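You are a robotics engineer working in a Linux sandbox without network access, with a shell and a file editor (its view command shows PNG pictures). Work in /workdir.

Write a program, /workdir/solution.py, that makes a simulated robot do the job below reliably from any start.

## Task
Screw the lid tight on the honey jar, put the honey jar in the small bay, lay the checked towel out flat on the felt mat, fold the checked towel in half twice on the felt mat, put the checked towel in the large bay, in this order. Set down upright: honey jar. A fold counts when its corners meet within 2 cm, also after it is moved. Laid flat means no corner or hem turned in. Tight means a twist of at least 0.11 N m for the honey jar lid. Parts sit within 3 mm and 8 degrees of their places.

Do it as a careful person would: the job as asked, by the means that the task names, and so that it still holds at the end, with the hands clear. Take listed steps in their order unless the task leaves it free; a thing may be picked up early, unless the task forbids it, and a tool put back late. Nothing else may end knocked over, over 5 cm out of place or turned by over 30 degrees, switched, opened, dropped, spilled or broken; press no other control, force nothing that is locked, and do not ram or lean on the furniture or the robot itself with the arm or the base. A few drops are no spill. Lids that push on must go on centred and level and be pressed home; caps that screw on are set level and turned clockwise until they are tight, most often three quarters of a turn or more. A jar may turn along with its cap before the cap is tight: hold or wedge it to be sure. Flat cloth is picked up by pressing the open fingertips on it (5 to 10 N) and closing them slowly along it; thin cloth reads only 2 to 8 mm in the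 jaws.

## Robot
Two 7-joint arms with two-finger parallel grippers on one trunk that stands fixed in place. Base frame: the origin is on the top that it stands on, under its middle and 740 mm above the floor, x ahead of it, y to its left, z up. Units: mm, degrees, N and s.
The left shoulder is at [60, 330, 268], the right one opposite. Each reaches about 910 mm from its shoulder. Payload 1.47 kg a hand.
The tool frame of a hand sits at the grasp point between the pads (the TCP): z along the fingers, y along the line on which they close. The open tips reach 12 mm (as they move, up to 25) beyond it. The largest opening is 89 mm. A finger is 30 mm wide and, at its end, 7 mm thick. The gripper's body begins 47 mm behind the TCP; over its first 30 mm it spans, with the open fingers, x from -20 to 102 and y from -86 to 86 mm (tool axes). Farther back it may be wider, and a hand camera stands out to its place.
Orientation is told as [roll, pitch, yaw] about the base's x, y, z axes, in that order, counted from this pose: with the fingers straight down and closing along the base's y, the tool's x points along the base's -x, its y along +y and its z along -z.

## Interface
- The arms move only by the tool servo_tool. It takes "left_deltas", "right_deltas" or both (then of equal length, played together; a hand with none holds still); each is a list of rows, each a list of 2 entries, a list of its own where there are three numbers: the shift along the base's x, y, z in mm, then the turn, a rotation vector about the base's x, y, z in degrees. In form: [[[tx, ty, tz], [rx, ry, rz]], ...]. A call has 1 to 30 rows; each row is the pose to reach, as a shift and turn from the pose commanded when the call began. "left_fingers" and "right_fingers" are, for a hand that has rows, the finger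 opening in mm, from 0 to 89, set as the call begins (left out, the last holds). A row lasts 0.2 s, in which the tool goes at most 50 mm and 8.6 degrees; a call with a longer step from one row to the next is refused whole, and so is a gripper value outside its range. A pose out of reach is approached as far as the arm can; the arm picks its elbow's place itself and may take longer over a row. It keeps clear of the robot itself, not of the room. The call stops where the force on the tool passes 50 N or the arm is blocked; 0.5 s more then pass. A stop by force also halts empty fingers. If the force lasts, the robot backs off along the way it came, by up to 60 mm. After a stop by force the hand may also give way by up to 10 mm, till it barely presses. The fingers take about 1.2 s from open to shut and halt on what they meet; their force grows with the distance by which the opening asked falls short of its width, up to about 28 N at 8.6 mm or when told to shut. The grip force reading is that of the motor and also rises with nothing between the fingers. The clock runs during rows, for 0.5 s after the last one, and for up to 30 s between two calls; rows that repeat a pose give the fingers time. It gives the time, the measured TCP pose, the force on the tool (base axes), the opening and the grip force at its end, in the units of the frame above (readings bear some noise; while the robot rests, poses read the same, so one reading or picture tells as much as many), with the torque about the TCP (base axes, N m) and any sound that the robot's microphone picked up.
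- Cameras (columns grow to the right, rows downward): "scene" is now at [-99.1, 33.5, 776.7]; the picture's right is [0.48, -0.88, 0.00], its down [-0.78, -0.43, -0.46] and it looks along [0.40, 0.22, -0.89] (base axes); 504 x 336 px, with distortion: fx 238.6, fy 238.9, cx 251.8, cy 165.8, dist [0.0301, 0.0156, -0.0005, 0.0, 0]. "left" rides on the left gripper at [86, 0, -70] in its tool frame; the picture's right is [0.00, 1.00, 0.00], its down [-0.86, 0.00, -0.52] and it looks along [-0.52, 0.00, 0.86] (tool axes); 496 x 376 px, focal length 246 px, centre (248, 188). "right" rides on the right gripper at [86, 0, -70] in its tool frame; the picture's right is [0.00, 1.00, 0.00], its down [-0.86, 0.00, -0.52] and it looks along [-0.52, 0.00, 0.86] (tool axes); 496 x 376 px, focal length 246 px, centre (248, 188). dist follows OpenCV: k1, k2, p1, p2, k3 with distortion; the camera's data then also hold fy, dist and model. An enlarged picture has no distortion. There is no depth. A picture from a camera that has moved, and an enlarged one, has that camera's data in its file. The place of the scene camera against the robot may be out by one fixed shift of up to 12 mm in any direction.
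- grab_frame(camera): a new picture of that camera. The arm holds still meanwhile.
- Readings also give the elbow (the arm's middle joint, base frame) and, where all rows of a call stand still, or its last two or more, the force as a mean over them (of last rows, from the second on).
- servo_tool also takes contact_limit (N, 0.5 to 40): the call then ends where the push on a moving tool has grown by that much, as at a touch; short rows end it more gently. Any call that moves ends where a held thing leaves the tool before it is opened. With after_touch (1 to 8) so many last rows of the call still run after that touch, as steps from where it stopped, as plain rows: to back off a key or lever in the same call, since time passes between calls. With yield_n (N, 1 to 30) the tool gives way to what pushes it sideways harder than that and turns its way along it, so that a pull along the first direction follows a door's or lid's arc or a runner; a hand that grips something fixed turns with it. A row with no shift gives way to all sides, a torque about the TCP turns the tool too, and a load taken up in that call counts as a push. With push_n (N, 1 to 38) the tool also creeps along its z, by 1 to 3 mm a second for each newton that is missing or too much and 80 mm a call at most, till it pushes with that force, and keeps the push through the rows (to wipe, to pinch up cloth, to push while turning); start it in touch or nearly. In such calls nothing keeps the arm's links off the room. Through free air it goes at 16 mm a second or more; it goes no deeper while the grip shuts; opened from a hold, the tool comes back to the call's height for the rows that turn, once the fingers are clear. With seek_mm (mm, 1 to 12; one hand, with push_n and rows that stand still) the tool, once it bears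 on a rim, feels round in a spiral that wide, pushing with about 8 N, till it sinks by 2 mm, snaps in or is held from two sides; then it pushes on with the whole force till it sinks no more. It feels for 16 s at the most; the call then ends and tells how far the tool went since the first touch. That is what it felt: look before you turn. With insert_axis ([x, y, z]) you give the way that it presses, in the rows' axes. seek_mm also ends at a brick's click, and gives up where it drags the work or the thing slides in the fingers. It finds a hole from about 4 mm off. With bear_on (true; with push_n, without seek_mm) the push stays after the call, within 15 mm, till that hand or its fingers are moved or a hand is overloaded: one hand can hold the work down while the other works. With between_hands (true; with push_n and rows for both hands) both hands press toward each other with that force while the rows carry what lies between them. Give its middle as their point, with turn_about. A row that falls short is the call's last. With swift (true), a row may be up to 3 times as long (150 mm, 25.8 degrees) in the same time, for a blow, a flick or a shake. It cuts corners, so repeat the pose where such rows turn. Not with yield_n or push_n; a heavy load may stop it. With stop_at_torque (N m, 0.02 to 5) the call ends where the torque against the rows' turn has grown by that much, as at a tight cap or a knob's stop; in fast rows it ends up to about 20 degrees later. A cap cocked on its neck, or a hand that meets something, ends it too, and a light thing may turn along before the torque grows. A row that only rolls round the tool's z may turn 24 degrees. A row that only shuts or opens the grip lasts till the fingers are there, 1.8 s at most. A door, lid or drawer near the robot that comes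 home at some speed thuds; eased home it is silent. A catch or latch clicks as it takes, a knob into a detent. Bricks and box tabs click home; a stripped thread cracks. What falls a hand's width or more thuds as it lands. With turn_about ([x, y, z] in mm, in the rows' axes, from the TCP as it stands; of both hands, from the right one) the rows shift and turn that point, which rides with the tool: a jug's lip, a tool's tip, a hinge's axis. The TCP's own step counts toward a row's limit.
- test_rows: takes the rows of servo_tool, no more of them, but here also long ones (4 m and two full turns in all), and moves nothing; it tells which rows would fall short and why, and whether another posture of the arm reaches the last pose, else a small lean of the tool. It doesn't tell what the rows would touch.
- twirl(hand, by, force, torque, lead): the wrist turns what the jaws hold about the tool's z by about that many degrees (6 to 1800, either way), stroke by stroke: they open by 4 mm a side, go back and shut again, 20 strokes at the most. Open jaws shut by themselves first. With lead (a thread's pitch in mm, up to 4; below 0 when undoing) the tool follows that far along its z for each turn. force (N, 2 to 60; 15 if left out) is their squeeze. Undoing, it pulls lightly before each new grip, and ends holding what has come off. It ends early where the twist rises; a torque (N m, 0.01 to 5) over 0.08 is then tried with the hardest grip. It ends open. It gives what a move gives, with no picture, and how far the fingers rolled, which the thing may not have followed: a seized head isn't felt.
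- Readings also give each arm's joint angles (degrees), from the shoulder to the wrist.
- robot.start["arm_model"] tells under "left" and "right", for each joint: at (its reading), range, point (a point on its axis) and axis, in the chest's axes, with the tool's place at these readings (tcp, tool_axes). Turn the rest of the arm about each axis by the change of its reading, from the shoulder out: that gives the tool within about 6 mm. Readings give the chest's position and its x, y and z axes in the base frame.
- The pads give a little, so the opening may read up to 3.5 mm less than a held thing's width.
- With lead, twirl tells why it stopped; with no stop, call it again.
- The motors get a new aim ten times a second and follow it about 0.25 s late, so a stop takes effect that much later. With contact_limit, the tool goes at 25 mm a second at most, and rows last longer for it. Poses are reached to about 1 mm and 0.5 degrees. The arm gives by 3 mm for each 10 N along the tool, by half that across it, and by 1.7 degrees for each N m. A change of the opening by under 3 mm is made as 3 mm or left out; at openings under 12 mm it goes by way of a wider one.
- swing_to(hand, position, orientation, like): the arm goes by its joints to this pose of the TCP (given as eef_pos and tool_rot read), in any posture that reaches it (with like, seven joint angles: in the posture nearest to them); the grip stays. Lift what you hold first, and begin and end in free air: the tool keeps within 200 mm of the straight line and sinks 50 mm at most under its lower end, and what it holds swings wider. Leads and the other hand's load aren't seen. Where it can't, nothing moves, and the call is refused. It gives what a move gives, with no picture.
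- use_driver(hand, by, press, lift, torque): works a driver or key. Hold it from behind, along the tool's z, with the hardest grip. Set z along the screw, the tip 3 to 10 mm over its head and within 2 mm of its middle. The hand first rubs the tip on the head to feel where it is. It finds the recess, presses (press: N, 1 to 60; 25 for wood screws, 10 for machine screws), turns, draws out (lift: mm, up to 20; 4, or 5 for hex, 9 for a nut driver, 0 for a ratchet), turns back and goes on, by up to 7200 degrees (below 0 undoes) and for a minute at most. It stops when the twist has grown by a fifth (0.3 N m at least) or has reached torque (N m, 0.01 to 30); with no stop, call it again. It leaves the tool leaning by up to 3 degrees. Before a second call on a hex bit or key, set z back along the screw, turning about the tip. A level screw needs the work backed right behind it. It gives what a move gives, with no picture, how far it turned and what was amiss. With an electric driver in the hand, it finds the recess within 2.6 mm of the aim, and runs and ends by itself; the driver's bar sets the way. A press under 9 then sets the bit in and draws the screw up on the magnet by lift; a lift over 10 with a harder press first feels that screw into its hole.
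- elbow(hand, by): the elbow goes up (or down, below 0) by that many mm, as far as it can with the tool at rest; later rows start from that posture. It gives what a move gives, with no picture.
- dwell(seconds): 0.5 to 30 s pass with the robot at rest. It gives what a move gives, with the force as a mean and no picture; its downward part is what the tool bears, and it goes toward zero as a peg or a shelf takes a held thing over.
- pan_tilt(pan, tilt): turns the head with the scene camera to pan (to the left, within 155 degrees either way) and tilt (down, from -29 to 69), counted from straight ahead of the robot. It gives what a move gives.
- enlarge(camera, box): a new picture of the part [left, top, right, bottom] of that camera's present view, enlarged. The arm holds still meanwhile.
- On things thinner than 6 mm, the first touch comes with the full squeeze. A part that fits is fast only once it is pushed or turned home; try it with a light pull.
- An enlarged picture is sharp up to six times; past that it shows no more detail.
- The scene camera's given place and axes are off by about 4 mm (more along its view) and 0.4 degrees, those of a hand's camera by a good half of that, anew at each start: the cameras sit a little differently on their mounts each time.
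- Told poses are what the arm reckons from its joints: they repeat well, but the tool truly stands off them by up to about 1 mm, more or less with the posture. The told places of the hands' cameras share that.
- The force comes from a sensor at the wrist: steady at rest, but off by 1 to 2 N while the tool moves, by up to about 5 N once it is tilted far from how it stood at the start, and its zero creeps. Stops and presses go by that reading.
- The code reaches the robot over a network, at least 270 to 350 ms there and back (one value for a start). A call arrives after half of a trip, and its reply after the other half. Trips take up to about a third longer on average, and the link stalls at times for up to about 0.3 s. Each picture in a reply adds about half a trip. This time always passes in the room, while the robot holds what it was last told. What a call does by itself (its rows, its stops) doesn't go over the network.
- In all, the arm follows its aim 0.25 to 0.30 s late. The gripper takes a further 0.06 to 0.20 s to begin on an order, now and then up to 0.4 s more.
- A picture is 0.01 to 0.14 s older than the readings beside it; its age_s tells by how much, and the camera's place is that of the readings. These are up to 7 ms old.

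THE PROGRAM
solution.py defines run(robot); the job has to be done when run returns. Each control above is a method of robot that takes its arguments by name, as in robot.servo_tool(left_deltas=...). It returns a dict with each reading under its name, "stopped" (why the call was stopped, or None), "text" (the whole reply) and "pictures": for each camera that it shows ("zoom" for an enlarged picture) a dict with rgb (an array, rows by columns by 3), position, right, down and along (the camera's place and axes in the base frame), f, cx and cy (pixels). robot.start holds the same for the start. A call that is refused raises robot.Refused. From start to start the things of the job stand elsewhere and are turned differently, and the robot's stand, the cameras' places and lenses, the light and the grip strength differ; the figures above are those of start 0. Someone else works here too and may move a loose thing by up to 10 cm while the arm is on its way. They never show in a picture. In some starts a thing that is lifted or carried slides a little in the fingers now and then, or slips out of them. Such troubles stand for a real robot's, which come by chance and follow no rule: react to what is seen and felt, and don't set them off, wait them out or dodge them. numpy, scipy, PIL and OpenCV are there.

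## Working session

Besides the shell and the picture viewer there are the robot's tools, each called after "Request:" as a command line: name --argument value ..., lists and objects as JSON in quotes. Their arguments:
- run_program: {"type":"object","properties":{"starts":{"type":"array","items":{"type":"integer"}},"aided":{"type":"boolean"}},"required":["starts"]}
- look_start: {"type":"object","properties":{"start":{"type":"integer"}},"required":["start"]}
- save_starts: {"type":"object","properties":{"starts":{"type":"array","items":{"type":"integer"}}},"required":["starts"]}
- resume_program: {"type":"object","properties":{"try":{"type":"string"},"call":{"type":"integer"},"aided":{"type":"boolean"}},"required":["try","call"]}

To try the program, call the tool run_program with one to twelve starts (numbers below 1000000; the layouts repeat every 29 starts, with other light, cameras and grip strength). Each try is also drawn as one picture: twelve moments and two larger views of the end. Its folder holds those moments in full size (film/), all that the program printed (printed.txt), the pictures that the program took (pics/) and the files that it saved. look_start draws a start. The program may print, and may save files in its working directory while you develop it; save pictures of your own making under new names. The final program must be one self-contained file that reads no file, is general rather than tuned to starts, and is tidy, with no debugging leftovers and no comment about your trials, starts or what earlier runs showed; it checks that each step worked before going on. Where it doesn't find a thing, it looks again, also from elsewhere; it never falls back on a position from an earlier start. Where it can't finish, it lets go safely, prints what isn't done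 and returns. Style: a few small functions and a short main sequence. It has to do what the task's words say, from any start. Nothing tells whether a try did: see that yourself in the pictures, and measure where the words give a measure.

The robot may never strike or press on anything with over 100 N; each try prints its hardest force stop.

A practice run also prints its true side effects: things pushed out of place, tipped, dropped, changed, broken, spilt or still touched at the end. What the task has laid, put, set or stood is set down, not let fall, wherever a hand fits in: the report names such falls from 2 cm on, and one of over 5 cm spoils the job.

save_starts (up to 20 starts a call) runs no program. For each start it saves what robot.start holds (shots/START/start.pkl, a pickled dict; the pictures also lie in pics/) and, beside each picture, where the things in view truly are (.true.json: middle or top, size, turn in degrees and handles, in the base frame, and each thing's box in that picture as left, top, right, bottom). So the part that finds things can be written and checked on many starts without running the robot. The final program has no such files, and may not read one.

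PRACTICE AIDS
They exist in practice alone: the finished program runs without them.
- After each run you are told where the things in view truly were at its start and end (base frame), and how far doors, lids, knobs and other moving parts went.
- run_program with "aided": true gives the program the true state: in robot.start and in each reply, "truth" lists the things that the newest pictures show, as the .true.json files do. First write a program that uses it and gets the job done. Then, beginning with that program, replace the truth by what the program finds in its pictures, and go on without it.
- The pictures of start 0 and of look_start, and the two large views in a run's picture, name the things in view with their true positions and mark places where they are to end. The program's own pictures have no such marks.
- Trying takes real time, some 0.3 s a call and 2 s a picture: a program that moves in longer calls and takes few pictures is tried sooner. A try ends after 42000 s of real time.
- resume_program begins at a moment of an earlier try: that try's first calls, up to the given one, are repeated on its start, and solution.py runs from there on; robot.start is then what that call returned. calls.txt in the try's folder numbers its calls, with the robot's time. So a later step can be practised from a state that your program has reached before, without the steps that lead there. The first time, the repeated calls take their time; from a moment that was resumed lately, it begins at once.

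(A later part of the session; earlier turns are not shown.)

```bash
cd /workdir && cat src/e_cloth.py src/g_fold.py src/h_main.py
```

```text
# ---------------------------------------------------------------- handling cloth

PINCH_OPENING, PINCH_FORCE, PAD_INSET = 44, 7, 12
TIP_MIDDLE = np.array([0, 0, FINGER_REACH])
LANE = 320
VARIANT = {}


def see_towel(rig, table):
    """The outline of the whole towel, seen from high above the mat."""
    park(rig, "right")
    shifts = [(140, -40, 410, 180), (150, -200, 430, 170), (60, 60, 410, 200)]
    finder = lambda picture: find_towel(picture, table, table.mat.at(0, -100), 550)
    return search(rig, "left", "towel", finder, np.add(shifts, [*table.mat.centre, 0, 0]))


def see_tip(rig, hand, table, near, toward):
    """Hover by the towel's furthest point that way until it is seen close to the hand; give the outline there."""
    for _ in range(5):
        spot = near + direction(bearing(hand, near)) * max(30, 290 - radius(hand, near))
        outline = find_towel(look(rig, hand, spot, 220), table, near, 190)
        tip = near - 110 * unit(toward) if outline is None else tip_of(outline, toward)[0]
        if np.linalg.norm(tip - near) < 75:
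            return outline
        near = tip
    raise Trouble("no corner of the towel was found")


def holding(hand, point, yaw, pinched=None, axis=None):
    """A pose with the finger ends at the point, turned to the yaw as far as the wrist allows."""
    yaw = np.clip(yaw, bearing(hand, point) + 15, bearing(hand, point) + 345)
    return tips_at(reach(hand, np.add(point, [0, 0, FINGER_REACH]), yaw, axis), point[:2], point[2], pinched)


def pinching(hand, xy, closing, about=None):
    """The pose in which both finger ends lie on cloth at this place and close that way."""
    yaw = yaw_along(across(closing), bearing(hand, xy) + 180 if about is None else about)
    return holding(hand, [*xy, MAT_TOP + LAYER], yaw, axis=closing)


def tips(rig, hand):
    pose = rig.pose(hand)
    return pose[:3] + tip_offset(pose, rig.pinched[hand])


def between_tips(rig):
    return (tips(rig, "left") + tips(rig, "right")) / 2


def span_of(rig):
    return np.linalg.norm(tips(rig, "left") - tips(rig, "right"))


def press(rig, hand, low, opening, force):
    """Come down from above with this opening and bear on the cloth."""
    if np.linalg.norm(low[:2] - rig.pose(hand)[:2]) > 200:
        travel(rig, hand, placed(low, z=CLEAR_HEIGHT))
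    rig.go(hand, placed(low, z=low[2] + 75), fingers=opening)
    rig.go(hand, low, step=30)
    rig.grip([hand], opening, rows=3, push_n=force)


def rise(rig, hands, by):
    """Raise the hands, also past the stop that comes when cloth slides out of them."""
    goals = {hand: [rig.pose(hand) + [0, 0, by, 0, 0, 0]] for hand in hands}
    if rig.move(goals, step=25, may_stop=True):
        rig.move(goals, step=25, may_stop=True)


def nip(rig, hand):
    """Close the fingers along the cloth that they bear on; tell whether it then hangs on."""
    rig.grip([hand], 0, rows=2, push_n=PINCH_FORCE)
    rise(rig, [hand], 14)
    rig.pinched[hand] = touching_point(rig.pose(hand))
    if rig.width(hand) < 1.3:
        release(rig, [hand])
    return hand in rig.pinched


def pinch(rig, hand, low, opening=PINCH_OPENING):
    press(rig, hand, low, opening, PINCH_FORCE)
    return nip(rig, hand)


def release(rig, hands, opening=PINCH_OPENING):
    rig.grip(hands, opening, rows=3)
    rise(rig, hands, 45)
    for hand in hands:
        rig.pinched.pop(hand, None)


def slip_off(rig, hands):
    """Open a little and draw the fingers back along themselves, so that the cloth stays as it lies."""
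    rig.grip(hands, 22, rows=3)
    goals = {hand: [rig.pose(hand) - [*(75 * tool_axes(rig.pose(hand))[:, 2]), 0, 0, 0]] for hand in hands}
    if rig.move(goals, step=20, may_stop=True):
        rig.move(goals, step=20, may_stop=True)
    for hand in hands:
        del rig.pinched[hand]


def pinch_tip(rig, hand, table, near, toward, ridge):
    """Take hold of the towel's furthest point that way.

    The fingers close along one of its sides, since cloth that is pushed on the bias
    shears instead of buckling; a narrow tip is taken across.
    """
    for attempt in range(4):
        near, sides = tip_of(see_tip(rig, hand, table, near, toward), toward)
        opening = PINCH_OPENING + 6 * attempt
        closing, other = sorted(sides, key=lambda side: abs(side @ ridge))
        spot = near + closing * (opening / 2 + 9) + across(closing) * np.sign(across(closing) @ other) * PAD_INSET
        if closing @ other > 0.55 and attempt % 2 == 0:
            closing, spot = across(unit(closing + other)), near + 30 * unit(closing + other)
        if pinch(rig, hand, pinching(hand, spot, closing), opening):
            return
    raise Trouble("the towel's corner could not be pinched")


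def check_pinches(rig):
    for hand in rig.pinched:
        if rig.width(hand) < 0.7:
            raise Trouble(f"the towel slipped from the {hand} hand")


def carry(rig, ways, turn=0, **options):
    """Take the finger ends of each hand through its points, turning the hands meanwhile."""
    poses = {}
    for hand, points in ways.items():
        corners = np.array([tips(rig, hand), *points], float)
        shares = np.linspace(0, 1, 3 * len(points) + 1)[1:]
        path = np.stack([np.interp(shares, np.linspace(0, 1, len(corners)), column) for column in corners.T], -1)
        yaw = rig.pose(hand)[5]
        poses[hand] = [holding(hand, point, yaw + turn * share, rig.pinched[hand]) for point, share in zip(path, shares)]
    rig.move(poses, **options)
    check_pinches(rig)


def carry_edge(rig, middles, span, **options):
    """Carry the cloth with the hands side by side, the point between them passing through the middles."""
    turn = 90 - heading(tips(rig, "left") - tips(rig, "right"))
    ways = {hand: [np.add(middle, [0, SIDE[hand] * span / 2, 0]) for middle in middles] for hand in HANDS}
    carry(rig, ways, turn, **options)


def shift_pair(rig, middles, turn=0, **options):
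    """Move both hands as one, the point between their finger ends passing through the middles."""
    shares = np.linspace(0, turn, len(middles) + 1)[1:]
    rig.move({hand: [swivel(rig.pose(hand), between_tips(rig), middle, [0, 0, share]) for middle, share in zip(middles, shares)]
              for hand in HANDS}, **options)
    check_pinches(rig)


def hang_between(rig, middle, most):
    """Lift the cloth with both hands and draw them apart until it is taut; tell how far apart they got."""
    carry_edge(rig, [middle], min(span_of(rig), most) - 12)
    more = np.array([0, (most - span_of(rig)) / 2, 0, 0, 0, 0])
    rig.move({hand: [rig.pose(hand) + SIDE[hand] * more] for hand in HANDS}, contact_limit=2.5, may_stop=True)
    check_pinches(rig)
    print("span", span_of(rig))
    return span_of(rig)


def drop_end(rig, hand):
    carry(rig, {hand: [[*tips(rig, hand)[:2], 25]]})
    release(rig, [hand])
# ---------------------------------------------------------------- folding and stowing the towel

STRIP_SIZE, PACKET_SIZE = (TOWEL_SIZE[0] / 2, TOWEL_SIZE[1]), (TOWEL_SIZE[0] / 2, TOWEL_SIZE[1] / 2)
CLAMP_DEPTH = 35


def see_side(rig, hand, table, near, outward, height, yaw, level=MAT_TOP):
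    """The middle of the towel's side that faces outward, the way it truly faces, and the outline."""
    outline = find_towel(look(rig, hand, near, height, yaw), table, near, 1.3 * height + 40, level)
    if outline is None:
        raise Trouble("the towel was not where it had been")
    ends = [corner_of(outline, 0.6 * outward + way * across(outward))[0] for way in (1, -1)]
    middle, outward = sum(ends) / 2, across(unit(ends[1] - ends[0]))
    close = outline[(np.abs((outline - middle) @ across(outward)) < 25) & ((outline - middle) @ outward > -45)]
    if not len(close):
        raise Trouble("the towel's side is not straight")
    print("side", ends)
    return middle + outward * np.median((close - middle) @ outward), outward, outline


def check_size(rig, table, size, name):
    outline = see_towel(rig, table)
    box = Box(outline)
    print(name, box.centre, box.size, cv2.contourArea(np.float32(outline)) / box.size.prod())
    if not box.measures(size, 45):
        raise Trouble(f"the {name} fold is not even")
    return box


def fold_lengthwise(rig, table, corners):
    """Lift the towel by the middles of its short sides, so that the halves hang together, and lay it down again."""
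    for hand in HANDS:
        middle, yaw = (corners[1, SIDE[hand]] + corners[-1, SIDE[hand]]) / 2, 180 + 90 * SIDE[hand]
        middle, outward, _ = see_side(rig, hand, table, middle, SIDE[hand] * LEFTWARD, 160, yaw)
        if not pinch(rig, hand, pinching(hand, middle - PAD_INSET * outward, across(outward), yaw)):
            raise Trouble("the towel's side could not be pinched")
    x, y, _ = between_tips(rig)
    span = hang_between(rig, [x, y, 180], span_of(rig) + 8) - 3
    carry_edge(rig, [[table.edge + 45, y, 180], [table.edge + 45, y, 50]], span)
    carry_edge(rig, [[table.edge - 130, y, 30], [table.edge - 200, y, MAT_TOP + 5]], span, step=25)
    release(rig, HANDS, 30)
    return check_size(rig, table, STRIP_SIZE, "first")


def pinch_hems(rig, hem, outward):
    """Pinch both layers at the strip's open side, and tell whether the lower one came along.

    A pinch takes only what it touches. So the near corners of the fingers draw the upper
    hem back, and the hand then rocks onto their far corners, which land on the lower hem.
    """
    yaw = 180 + heading(outward)
    press(rig, "left", leaning(hem - 13 * outward, -outward, 7, yaw, MAT_TOP + 2 * LAYER), PINCH_OPENING, 4)
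    rig.go("left", rig.pose("left") - [*(VARIANT.get("drag", 20) * outward), 0, 0, 0, 0], step=6, push_n=4)
    rig.go("left", leaning(hem - VARIANT.get("far", 3) * outward, outward, 18, yaw), turn=6, rest=2, push_n=PINCH_FORCE)
    rig.picture("left")
    if not nip(rig, "left"):
        return False
    rise(rig, ["left"], 36)
    picture = rig.picture("left")
    rise(rig, ["left"], -36)
    shade = View(picture, hem - 22 * outward, 7, MAT_TOP).rgb[..., 0].mean() / np.percentile(picture["rgb"][..., 0], 90)
    print("beneath", shade, rig.width("left"))
    if shade > 0.38:
        release(rig, ["left"])
    return "left" in rig.pinched


def hold_middle(rig, table, strip):
    """Take the strip by its middle: the hems in the left hand, the crease in the right."""
    for _ in range(2):
        hem, outward, outline = see_side(rig, "left", table, strip.at(strip.size[0] / 2 - 20, 0), AHEAD, 230, 180, 5)
        if pinch_hems(rig, hem, outward):
            break
    else:
        raise Trouble("the strip's hems could not be pinched")
    depth = ((hem - outline[np.abs((outline - hem) @ across(outward)) < 25]) @ outward).max()
    low = leaning(hem - (depth - 9) * outward, -outward, 17, 360 + heading(outward))
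    travel(rig, "right", low + [-60, -120, 120, 0, 0, 0])
    rig.go("right", low + [-25, 0, 75, 0, 0, 0], fingers=PINCH_OPENING)
    if not pinch(rig, "right", low):
        raise Trouble("the strip's crease could not be pinched")


def fold_across(rig, table, strip):
    """Lift the strip by its middle and lay it down doubled, with the new crease to the left."""
    hold_middle(rig, table, strip)
    x, y, _ = between_tips(rig)
    shift_pair(rig, [[x, y, 80]], step=30)
    apart = unit(tips(rig, "right") - tips(rig, "left"))
    rig.go("right", rig.pose("right") + [*(20 * apart), 0, 0, 0], contact_limit=1.5, may_stop=True)
    shift_pair(rig, [[x, y, 250]], step=30)
    x, end = table.edge - 160, max(200, table.mat.centre[1] - 45)
    shift_pair(rig, [[x, end - 280, 240]], -heading(-apart), rest=3)
    rig.picture("left")
    shift_pair(rig, [[x, end - 150, 140], [x, end - 45, 45]], step=25)
    slant = {"left": VARIANT.get("slant", 45), "right": 15}
    rig.move({hand: [swivel(rig.pose(hand), tips(rig, hand), [tips(rig, hand)[0], end, 20], [-slant[hand], 0, 0])]
              for hand in HANDS}, step=12, turn=6)
    slip_off(rig, HANDS)
    rig.go("right", rig.pose("right") + [-30, -150, 50, 0, 0, 0])
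    return check_size(rig, table, PACKET_SIZE, "second")


def clamp_packet(rig, table, packet):
    """Take all layers of the folded towel flat between the left fingers, at the middle of its second crease.

    The right hand raises the corner at which all layers are joined, so that a finger fits beneath.
    """
    near = packet.at(0, packet.size[1] / 2 - 20)
    crease, outward, outline = see_side(rig, "left", table, near, LEFTWARD, 170, 180, 9)
    along = -across(outward)
    inward, yaw = unit(along - outward), heading(along)
    slanted = lambda inset, z: tips_at(leaning(crease, outward, 48, 180 + yaw), crease - inset * outward, z, TIP_MIDDLE)
    rig.go("left", slanted(-70, 130), fingers=70)
    low = leaning(corner_of(outline, -inward)[0] + 20 * inward, -inward, 25, 315 + yaw, MAT_TOP + 2 * LAYER)
    travel(rig, "right", low + [-40, -40, 120, 0, 0, 0])
    if not pinch(rig, "right", low, 56):
        raise Trouble("the folded towel's corner could not be pinched")
    rig.go("right", leaning(tips(rig, "right")[:2] + 12 * inward, -along, 33, 345 + yaw, 90), step=20)
    rig.go("left", slanted(-45, 40))
    rig.picture("left")
    rig.go("left", slanted(45, 40), step=15)
    rig.picture("left")
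    rig.grip(["left"], 0)
    rig.picture("left")
    rig.pinched["left"] = TIP_MIDDLE
    slip_off(rig, ["right"])
    rig.go("right", rig.pose("right") + [-20, -150, 40, 0, 0, 0])
    check_pinches(rig)
    return outward


def stow_towel(rig, table, packet):
    """Lay the folded towel in the large bay."""
    outward = clamp_packet(rig, table, packet)
    length, start, yaw = PACKET_SIZE[1] - CLAMP_DEPTH, tips(rig, "left"), rig.pose("left")[5]
    upright = lambda xy, z, yaw: holding("left", [*xy, z], yaw, TIP_MIDDLE)
    rig.go("left", upright(start[:2] - 30 * outward, 110, yaw), upright(start[:2] - 120 * outward, length + 10, yaw),
           upright(start[:2] - 130 * outward, length + 70, yaw), step=25)
    rig.overview()
    park(rig, "right")
    way = table.tray.axes[0]
    end, yaw = table.tray.at(LARGE_BAY + PACKET_SIZE[1] / 2 - CLAMP_DEPTH - 8, 0), 270 + heading(way)
    carry(rig, {"left": [[*table.tray.at(30, -160), length + 70], [*(end - (length + 15) * way), length + 60]]},
          yaw - rig.pose("left")[5], step=30, rest=4)
    rig.picture("left")
    carry(rig, {"left": [[*(end - (length + 15) * way), length + 20], [*(end - 0.65 * length * way), 0.72 * length], [*(end - 40 * way), 50]]}, step=20)
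    rig.go("left", swivel(rig.pose("left"), tips(rig, "left"), [*end, TRAY_FLOOR + 15], [*(25 * across(way)), 0]), step=12, turn=6)
    slip_off(rig, ["left"])
    look(rig, "left", table.tray.at(LARGE_BAY + 60, 0), 260, 180)
# ---------------------------------------------------------------- the job

def let_go(rig):
    """Put down whatever the hands hold, and raise them."""
    for hand in list(rig.taken):
        if holds_jar(rig, hand):
            withdraw(rig, hand)
            start, here = rig.taken[hand], rig.pose(hand)
            rig.go(hand, placed(here, z=165), placed(start, [400, (here[1] + start[1]) / 2], 165), placed(start, z=165))
            set_down(rig, hand, "jar", start)
    rig.taken.clear()
    for hand in [hand for hand in rig.pinched if rig.width(hand) < 0.7]:
        release(rig, [hand])
        park(rig, hand)
    if len(rig.pinched) == 2:
        carry_edge(rig, [[LANE, 60, 300], [LANE, 60, 60]], max(span_of(rig) - 40, 130))
    for hand in rig.pinched if len(rig.pinched) == 1 else []:
        park(rig, OTHER[hand])
        carry(rig, {hand: [[*tips(rig, hand)[:2], 330], [LANE, 60, 450], [LANE, 60, 60]]})
    if rig.pinched:
        release(rig, list(rig.pinched))
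    for hand in HANDS:
        open_up(rig, hand)


def keep_trying(rig, tries, step, *args):
    """Do a step; after trouble let go and begin it anew."""
    for left in reversed(range(tries)):
        try:
            return step(rig, *args)
        except Trouble as trouble:
            print(f"{step.__name__}: {trouble}")
            let_go(rig)
            if not left:
                raise


def fold_and_stow(rig, mat, tray):
    strip = fold_lengthwise(rig, mat, tray, spread(rig, mat, tray))
    stow_towel(rig, tray, fold_across(rig, mat, tray, strip))
```

```bash
cd /workdir && cat src/b_vision.py src/f_towel.py
```

```text
# ---------------------------------------------------------------- seeing

def colour_cast(rgb):
    """How much too warm the picture is, judged by its coolest parts: the table and the mat."""
    pixels = cv2.blur(np.float32(rgb), (5, 5))[::3, ::3]
    pixels = pixels[pixels[..., 1] > 60] + 8
    return np.percentile(np.log(pixels[:, 0] / pixels[:, 1]), 10) + 0.22 if len(pixels) else 0.0


class View:
    """A picture redrawn as a map of one level: rows along x, columns along y."""

    def __init__(self, picture, centre, half, z, step=1.0):
        self.step, self.origin = step, np.asarray(centre[:2], float) - half
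        self.z, self.camera = z, np.asarray(picture["position"])
        rows, columns = np.mgrid[:int(2 * half / step), :int(2 * half / step)]
        self.xy = self.origin + step * np.stack([rows, columns], -1)
        ray = np.dstack([self.xy, np.full(rows.shape, z)]) - picture["position"]
        depth = np.maximum(ray @ picture["along"], 1)
        u = np.float32(ray @ picture["right"] / depth * picture["f"] + picture["cx"] - 0.5)
        v = np.float32(ray @ picture["down"] / depth * picture["f"] + picture["cy"] - 0.5)
        clear = np.full(picture["rgb"].shape[:2], 255, np.uint8)
        for finger in picture["fingers"]:
            cv2.fillPoly(clear, [finger], 0)
        self.seen = cv2.remap(clear, u, v, cv2.INTER_LINEAR) == 255
        self.rgb = cv2.remap(np.float32(picture["rgb"]), u, v, cv2.INTER_LINEAR, borderMode=cv2.BORDER_REPLICATE)
        logs = np.log(cv2.GaussianBlur(self.rgb, (0, 0), 1.0 / step) + 8)
        cast = colour_cast(picture["rgb"])
        self.red = logs[..., 0] - logs[..., 1] - cast
        self.blue = logs[..., 2] - logs[..., 1] + 0.6 * cast

    def outline(self, mask):
        """The points round the largest patch of the mask, or None."""
        contours, _ = cv2.findContours(np.uint8(mask), cv2.RETR_EXTERNAL, cv2.CHAIN_APPROX_NONE)
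        if not contours:
            return None
        return self.origin + self.step * max(contours, key=cv2.contourArea)[:, 0, ::-1]

    def opened(self, mask, size):
        """The mask without what is narrower than the size."""
        brush = np.ones((round(size / self.step) | 1,) * 2, np.uint8)
        return cv2.morphologyEx(np.uint8(mask), cv2.MORPH_OPEN, brush) > 0

    def within(self, polygon):
        mask = np.zeros(self.seen.shape, np.uint8)
        cv2.fillConvexPoly(mask, np.int32(np.round((polygon - self.origin) / self.step))[:, ::-1], 1)
        return mask > 0

    def sight(self, height):
        """Where the camera's lines of sight to the map pass that height."""
        return self.xy + (self.camera[:2] - self.xy) * (height - self.z) / (self.camera[2] - self.z)

    def behind(self, columns):
        """What is seen through upright columns, each given by its middle, radius, bottom and top."""
        mask = np.zeros(self.seen.shape, bool)
        for centre, size, bottom, top in columns:
            low, high = self.sight(bottom), self.sight(min(top, self.camera[2] - 1))
            share = ((centre - low) * (high - low)).sum(-1) / np.maximum(((high - low) ** 2).sum(-1), 1e-6)
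            mask |= np.linalg.norm(low + np.clip(share, 0, 1)[..., None] * (high - low) - centre, axis=-1) < size
        return mask

    def mean_round(self, layer, size):
        brush = cv2.getStructuringElement(cv2.MORPH_ELLIPSE, (round(size / self.step) | 1,) * 2)
        return cv2.filter2D(np.float32(layer), -1, brush / brush.sum())


class Box:
    """A rectangle on the table, its first axis pointing away from the robot, its second to the left."""

    def __init__(self, points):
        corners = cv2.boxPoints(cv2.minAreaRect(np.float32(points))).astype(float)
        ahead = max(np.roll(corners, 1, 0) - corners, key=lambda side: unit(side)[0])
        self.axes = np.array([unit(ahead), direction(heading(ahead) + 90)])
        self.centre = corners.mean(0)
        self.size = np.ptp(corners @ self.axes.T, axis=0)

    def at(self, ahead, left):
        return self.centre + np.array([ahead, left]) @ self.axes

    def corners(self):
        return [self.at(*self.size / 2 * [ahead, left]) for ahead in (1, -1) for left in (1, -1)]

    def local(self, points):
        return (np.asarray(points)[..., :2] - self.centre) @ self.axes.T

    def measures(self, size, slack):
        return np.abs(np.sort(self.size) - np.sort(size)).max() < slack


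class Table:
    """Where the mat and the tray are, and how far ahead the table ends."""

    def __init__(self, mat, tray):
        self.mat, self.tray = mat, tray
        self.edge = mat.at(MAT_SIZE[0] / 2 + 30, 0)[0]


def lid_match(picture, near, half, z):
    """How well a gold circle of the lid's size shows at this height, and the middle of its top."""
    view = View(picture, near, half + 35, z, 0.5 if half < 150 else 1.0)
    smooth = cv2.GaussianBlur(view.rgb, (0, 0), 0.6 / view.step)
    dx, dy = np.gradient(smooth, view.step, axis=(0, 1))
    edge = ((dx + 1j * dy) ** 2).sum(-1) / ((dx**2 + dy**2).sum(-1) + 60)
    span = np.arange(-30, 30.1, view.step)
    spoke = span[:, None] + 1j * span
    ring = np.exp(-0.5 * ((np.abs(spoke) - LID_WIDTH / 2) / 0.6) ** 2)
    ring = ring / ring.sum() * np.exp(2j * np.angle(spoke))
    roundness = cv2.filter2D(edge.real, -1, ring.real) + cv2.filter2D(edge.imag, -1, ring.imag)
    roundness *= view.mean_round((view.red > -0.1) & (view.red < 0.3), 40) > 0.75
    best = np.unravel_index(roundness.argmax(), roundness.shape)
    return roundness[best], np.append(view.xy[best], z)


def find_lid(picture, near, half, levels=(LID_HEIGHT, LID_ON_JAR)):
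    """The middle of the lid's top, at the level where it shows best, or None."""
    score, top = max((lid_match(picture, near, half, z) for z in levels), key=lambda match: match[0] - match[1][2] / 900)
    return top if score > 0.62 else None


def find_jar(picture, near, half, lid=None):
    """Roughly the middle of the standing jar, open or closed, or None. A lid elsewhere is left out."""
    filled, crowded = [], []
    for z in (6, 22, 38, 54):
        view = View(picture, near, half + 60, z, 1.0 if half < 150 else 2.0)
        warm = np.clip((view.red + 0.17) / 0.16, 0, 1) * (view.seen & ~view.behind(PEDESTALS + lid_column(lid)))
        filled.append(view.mean_round(warm * table_area(view), 48))
        crowded.append(view.mean_round(np.maximum(warm, ~view.seen), 110))
    score = np.min(filled, 0) * (np.mean(crowded, 0) < 0.55)
    best = np.unravel_index(score.argmax(), score.shape)
    summit = (score > score[best] - 0.08) & (np.linalg.norm(view.xy - view.xy[best], axis=-1) < 25)
    return view.xy[summit].mean(0) if score[best] > 0.6 else None


def find_honey(picture, near, lid):
    """The middle of the honey that shows through the jar's mouth, or None."""
    view = View(picture, near, 50, HONEY_LEVEL, 0.5)
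    amber = np.where(view.seen & (view.red > 0.15) & ~view.behind(lid_column(lid)), view.red - view.blue, 0)
    core = view.mean_round(amber, 16)
    close = np.linalg.norm(view.xy - view.xy[np.unravel_index(core.argmax(), core.shape)], axis=-1) < 28
    patch = view.opened(close & (amber > 0.72 * core.max()), 5)
    return view.xy[patch].mean(0) if core.max() > 1.0 and 400 < patch.sum() * view.step**2 < 1700 else None


def lid_column(top):
    return [] if top is None else [(top[:2], LID_WIDTH / 2 + 7, top[2] - LID_HEIGHT - 4, top[2] + 4)]


def table_area(view, known=()):
    """Where the table and the mat lie, with all that is on them. Points known to be on the table count in."""
    bare = view.opened(view.seen & (view.red < -0.08) & (view.rgb[..., 1] > 50), 12)
    _, labels, stats, _ = cv2.connectedComponentsWithStats(np.uint8(bare))
    wide = bare & (stats[labels, cv2.CC_STAT_AREA] * view.step**2 > 4000)
    points = np.float32(np.vstack([view.xy[wide], *known]))
    return view.within(cv2.convexHull(points)[:, 0]) if len(points) else wide


def find_mat(picture):
    view = View(picture, picture["position"], 750, MAT_TOP, 1.5)
    outline = view.outline(view.opened(view.seen & (view.red < -0.08) & (view.blue < -0.07), 10))
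    mat = None if outline is None else Box(outline)
    return mat if mat and mat.measures(MAT_SIZE, 25) else None


def find_tray(picture):
    """The tray's rim, with its first axis pointing to the end that has the small bay."""
    view = View(picture, picture["position"], 500, TRAY_HEIGHT)
    outline = view.outline(view.opened(view.seen & table_area(view) & (view.red > 0) & (view.blue < -0.2), 9))
    tray = None if outline is None else Box(outline)
    if not tray or not tray.measures(TRAY_SIZE, 14):
        return None
    if tray.size[1] > tray.size[0]:
        tray.axes = np.array([tray.axes[1], -tray.axes[0]])
    along, across = np.moveaxis(tray.local(view.xy), -1, 0)
    ridges = np.abs(np.dstack(np.gradient(cv2.GaussianBlur(view.rgb[..., 1], (0, 0), 2))) @ tray.axes[0])
    ends = [ridges[(np.abs(along - end * TRAY_DIVIDER) < 20) & (np.abs(across) < 80)].mean() for end in (1, -1)]
    tray.axes *= np.sign(ends[0] - ends[1])
    return tray


def find_towel(picture, table, near, half, z=MAT_TOP):
    """The towel's outline on the table, or None."""
    view = View(picture, near, half, z, 1.0 if half < 250 else 1.5)
    cloth = view.seen & table_area(view, table.mat.corners()) & (view.red > -0.06) & ~view.behind(PEDESTALS)
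    for height in (0, TRAY_HEIGHT / 2, TRAY_HEIGHT):
        cloth &= (np.abs(table.tray.local(view.sight(height))) > np.array(TRAY_SIZE) / 2 + 10).any(-1)
    _, labels = cv2.connectedComponents(np.uint8(view.opened(cloth, 3)))
    striped = np.bincount(labels[cloth & (view.red > 0.3)], minlength=labels.max() + 1) * view.step**2 > 150
    return view.outline(striped[labels] & (labels > 0))


def sides_from(outline, toward, start, end):
    """The outline's furthest point that way, and its stretches between these distances from it."""
    ring = np.roll(outline, -np.argmax(outline @ toward), axis=0)
    sides = []
    for way in (ring, ring[::-1]):
        gone = np.maximum.accumulate(np.linalg.norm(way - ring[0], axis=1))
        sides.append(way[(gone >= min(start, gone[-1] / 2)) & (gone <= end)])
    return ring[0], sides


def tip_of(outline, toward):
    """The outline's furthest point that way, and the directions of the two sides that leave it."""
    tip, sides = sides_from(outline, toward, 20, 60)
    return tip, [unit(side[-1] - tip) for side in sides]


def corner_of(outline, toward):
    """Where the two sides at the outline's furthest point that way meet, and how much cloth is missing there."""
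    tip, sides = sides_from(outline, toward, 50, 110)
    normals = np.array([across(unit(side[-1] - side[0])) for side in sides])
    if abs(np.linalg.det(normals)) < 0.7:
        return tip, 100.0
    corner = np.linalg.solve(normals, [normal @ side.mean(0) for normal, side in zip(normals, sides)])
    return corner, np.linalg.norm(outline - corner, axis=1).min()


def upper_flap(picture, outline):
    """Of the two flaps of a towel laid down by its diagonal: the hand on the upper one's side, and its tip."""
    flaps = {hand: tip_of(outline, np.array([1, 0.5 * SIDE[hand]])) for hand in HANDS}
    left, right = flaps["left"][0], flaps["right"][0]
    between = outline[(outline[:, 1] < left[1]) & (outline[:, 1] > right[1]) & (outline[:, 0] > min(left[0], right[0]) - 120)]
    if left[1] - right[1] < 80 or not len(between):
        return ("left" if left[1] + right[1] > 0 else "right"), max(left, right, key=lambda tip: tip[0])
    view = View(picture, between[between[:, 0].argmin()] - [48, 0], 32, MAT_TOP)
    slope = np.dstack(np.gradient(view.red))
    strength = np.linalg.norm(slope, axis=-1) + 1e-9
    # Where the flaps overlap, the stripes run along the hems of the upper one.
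    agreement = lambda hand: sum((strength**2 * np.exp(-(slope @ side / strength / 0.2) ** 2)).sum() for side in flaps[hand][1])
    hand = max(HANDS, key=agreement)
    print("flaps", left, right, [round(agreement(h), 1) for h in HANDS])
    return hand, flaps[hand][0]
# ---------------------------------------------------------------- spreading the towel

DIAGONAL_SPAN, LONG_EDGE_SPAN = 455, 350


def towel_place(table):
    """The middle of the flat towel's near edge: far out and to the right, clear of the left arm's foot."""
    ahead, left = table.mat.at(MAT_SIZE[0] / 2 - TOWEL_SIZE[0] - 10, (TOWEL_SIZE[1] - MAT_SIZE[1]) / 2 + 10)
    return np.array([max(ahead, 132), left])


def take_heap(rig, table):
    """Pinch the towel where it juts out most, and tell with which hand."""
    outline = see_towel(rig, table)
    middle = outline.mean(0)
    hand = "left" if middle[1] > -60 else "right"
    park(rig, OTHER[hand])
    handy = np.array([radius(hand, point) > 250 and point[0] < table.edge - 15 for point in outline])
    point = outline[np.argmax(np.linalg.norm(outline - middle, axis=1) * handy)]
    pinch_tip(rig, hand, table, point, unit(point - middle), across(direction(bearing(hand, point))))
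    return hand


def take_tail(rig, hand, table):
    """Let the towel hang from one hand, draw it out along the table, and pinch its tail with the other."""
    side, top = SIDE[hand], np.array([LANE, -150 * SIDE[hand], 560])
    turn = bearing(hand, top) + 180 + 45 * side - rig.pose(hand)[5]
    carry(rig, {hand: [[LANE, tips(rig, hand)[1] * 0.5, 330], top]}, turn, rest=4)
    carry(rig, {hand: [[LANE, 230 * side, 270], [LANE, 490 * side, 150]]})
    pinch_tip(rig, OTHER[hand], table, np.array([LANE, 70.0 * side]), -side * LEFTWARD, LEFTWARD)


def hold_diagonal(rig, table):
    """End with two opposite corners in the hands: the tail of a freely hanging cloth is a corner."""
    hand = take_heap(rig, table)
    for _ in range(6):
        take_tail(rig, hand, table)
        if span_of(rig) > 330 and hang_between(rig, [LANE + 40, 0, 320], DIAGONAL_SPAN + 15) > DIAGONAL_SPAN:
            return
        if tips(rig, OTHER[hand])[2] < 100:
            carry_edge(rig, [[LANE + 40, 0, 320]], span_of(rig) - 12)
        release(rig, [hand])
        park(rig, hand)
        hand = OTHER[hand]
    raise Trouble("the towel did not come untangled")


def hold_long_edge(rig, table):
    """Lay the towel down by its diagonal, so that both other corners show, and swap to the upper one."""
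    span, line = span_of(rig), table.edge - 250
    carry_edge(rig, [[line + 300, 0, 320], [line + 300, 0, 130]], span)
    carry_edge(rig, [[line, 0, 80]], span, step=30)
    picture = rig.overview()
    outline = find_towel(picture, table, (line + 150, 0), 180)
    if outline is None:
        raise Trouble("the towel's flaps were not seen")
    hand, tip = upper_flap(picture, outline)
    drop_end(rig, hand)
    pinch_tip(rig, hand, table, tip, np.array([1, 0.4 * SIDE[hand]]), unit(tip - tips(rig, OTHER[hand])[:2]))


def lay_outward(rig, table):
    """Draw the towel, held by a long edge, out over the table until that edge hangs over the far side."""
    near, y = towel_place(table)
    span = hang_between(rig, [LANE, y, 310], TOWEL_SIZE[1] - 10) - 4
    if span < LONG_EDGE_SPAN:
        raise Trouble("the hands do not hold a long edge")
    carry_edge(rig, [[215, y, 300]], span, rest=2)
    carry_edge(rig, [[345, y, 180], [table.edge + 45, y, 40]], span, step=30)
    release(rig, HANDS)


def see_near_corners(rig, table):
    """The corners of the towel's near edge, and whether both lie out flat."""
    corners, missing = {}, []
    for hand in HANDS:
        near, toward = [table.edge - 215, towel_place(table)[1] + SIDE[hand] * TOWEL_SIZE[1] / 2], SIDE[hand] * LEFTWARD - AHEAD
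        corners[hand], gap = corner_of(see_tip(rig, hand, table, np.array(near), toward), toward)
        missing.append(gap)
    print("near", corners, missing)
    return corners, max(missing) < 8 and abs(np.linalg.norm(corners["left"] - corners["right"]) - TOWEL_SIZE[1]) < 25


def draw_in(rig, table, corners):
    """Press on the near corners and slide the towel in over the table's edge, which combs out the far ones."""
    ways = {}
    for hand in HANDS:
        inset = PAD_INSET * (AHEAD - SIDE[hand] * LEFTWARD)
        start = corners[hand] + inset
        end = towel_place(table) + SIDE[hand] * (TOWEL_SIZE[1] / 2 + 2) * LEFTWARD + inset
        yaw = bearing(hand, end) + 180
        low = holding(hand, [*start, MAT_TOP + LAYER], yaw, np.array([0, 0, FINGER_REACH]))
        press(rig, hand, low, 0, 5)
        ways[hand] = [holding(hand, [*xy, MAT_TOP], yaw, np.array([0, 0, FINGER_REACH])) for xy in np.linspace(start, end, 5)[1:]]
    rig.move(ways, step=12, push_n=5)
    rise(rig, HANDS, 45)


def flat_corners(outline):
    """The towel's corners by (far or near, left or right), and whether it lies flat."""
    found = {(ahead, left): corner_of(outline, np.array([ahead, left])) for ahead in (1, -1) for left in (1, -1)}
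    share = cv2.contourArea(np.float32(outline)) / np.prod(TOWEL_SIZE)
    print("flat", round(share, 3), found)
    return {key: corner for key, (corner, _) in found.items()}, share > 0.95 and max(gap for _, gap in found.values()) < 10


def spread(rig, table):
    """Lay the towel out flat on the mat, and tell where its corners are."""
    hold_diagonal(rig, table)
    hold_long_edge(rig, table)
    for _ in range(4):
        lay_outward(rig, table)
        edge, smooth = see_near_corners(rig, table)
        ahead = -1
        if smooth:
            draw_in(rig, table, edge)
            corners, flat = flat_corners(see_towel(rig, table))
            if flat:
                return corners
            edge, ahead = {hand: corners[1, SIDE[hand]] for hand in HANDS}, 1
        for hand in HANDS:
            pinch_tip(rig, hand, table, edge[hand], np.array([0.6 * ahead, SIDE[hand]]), LEFTWARD)
    raise Trouble("the towel does not lie flat")
```

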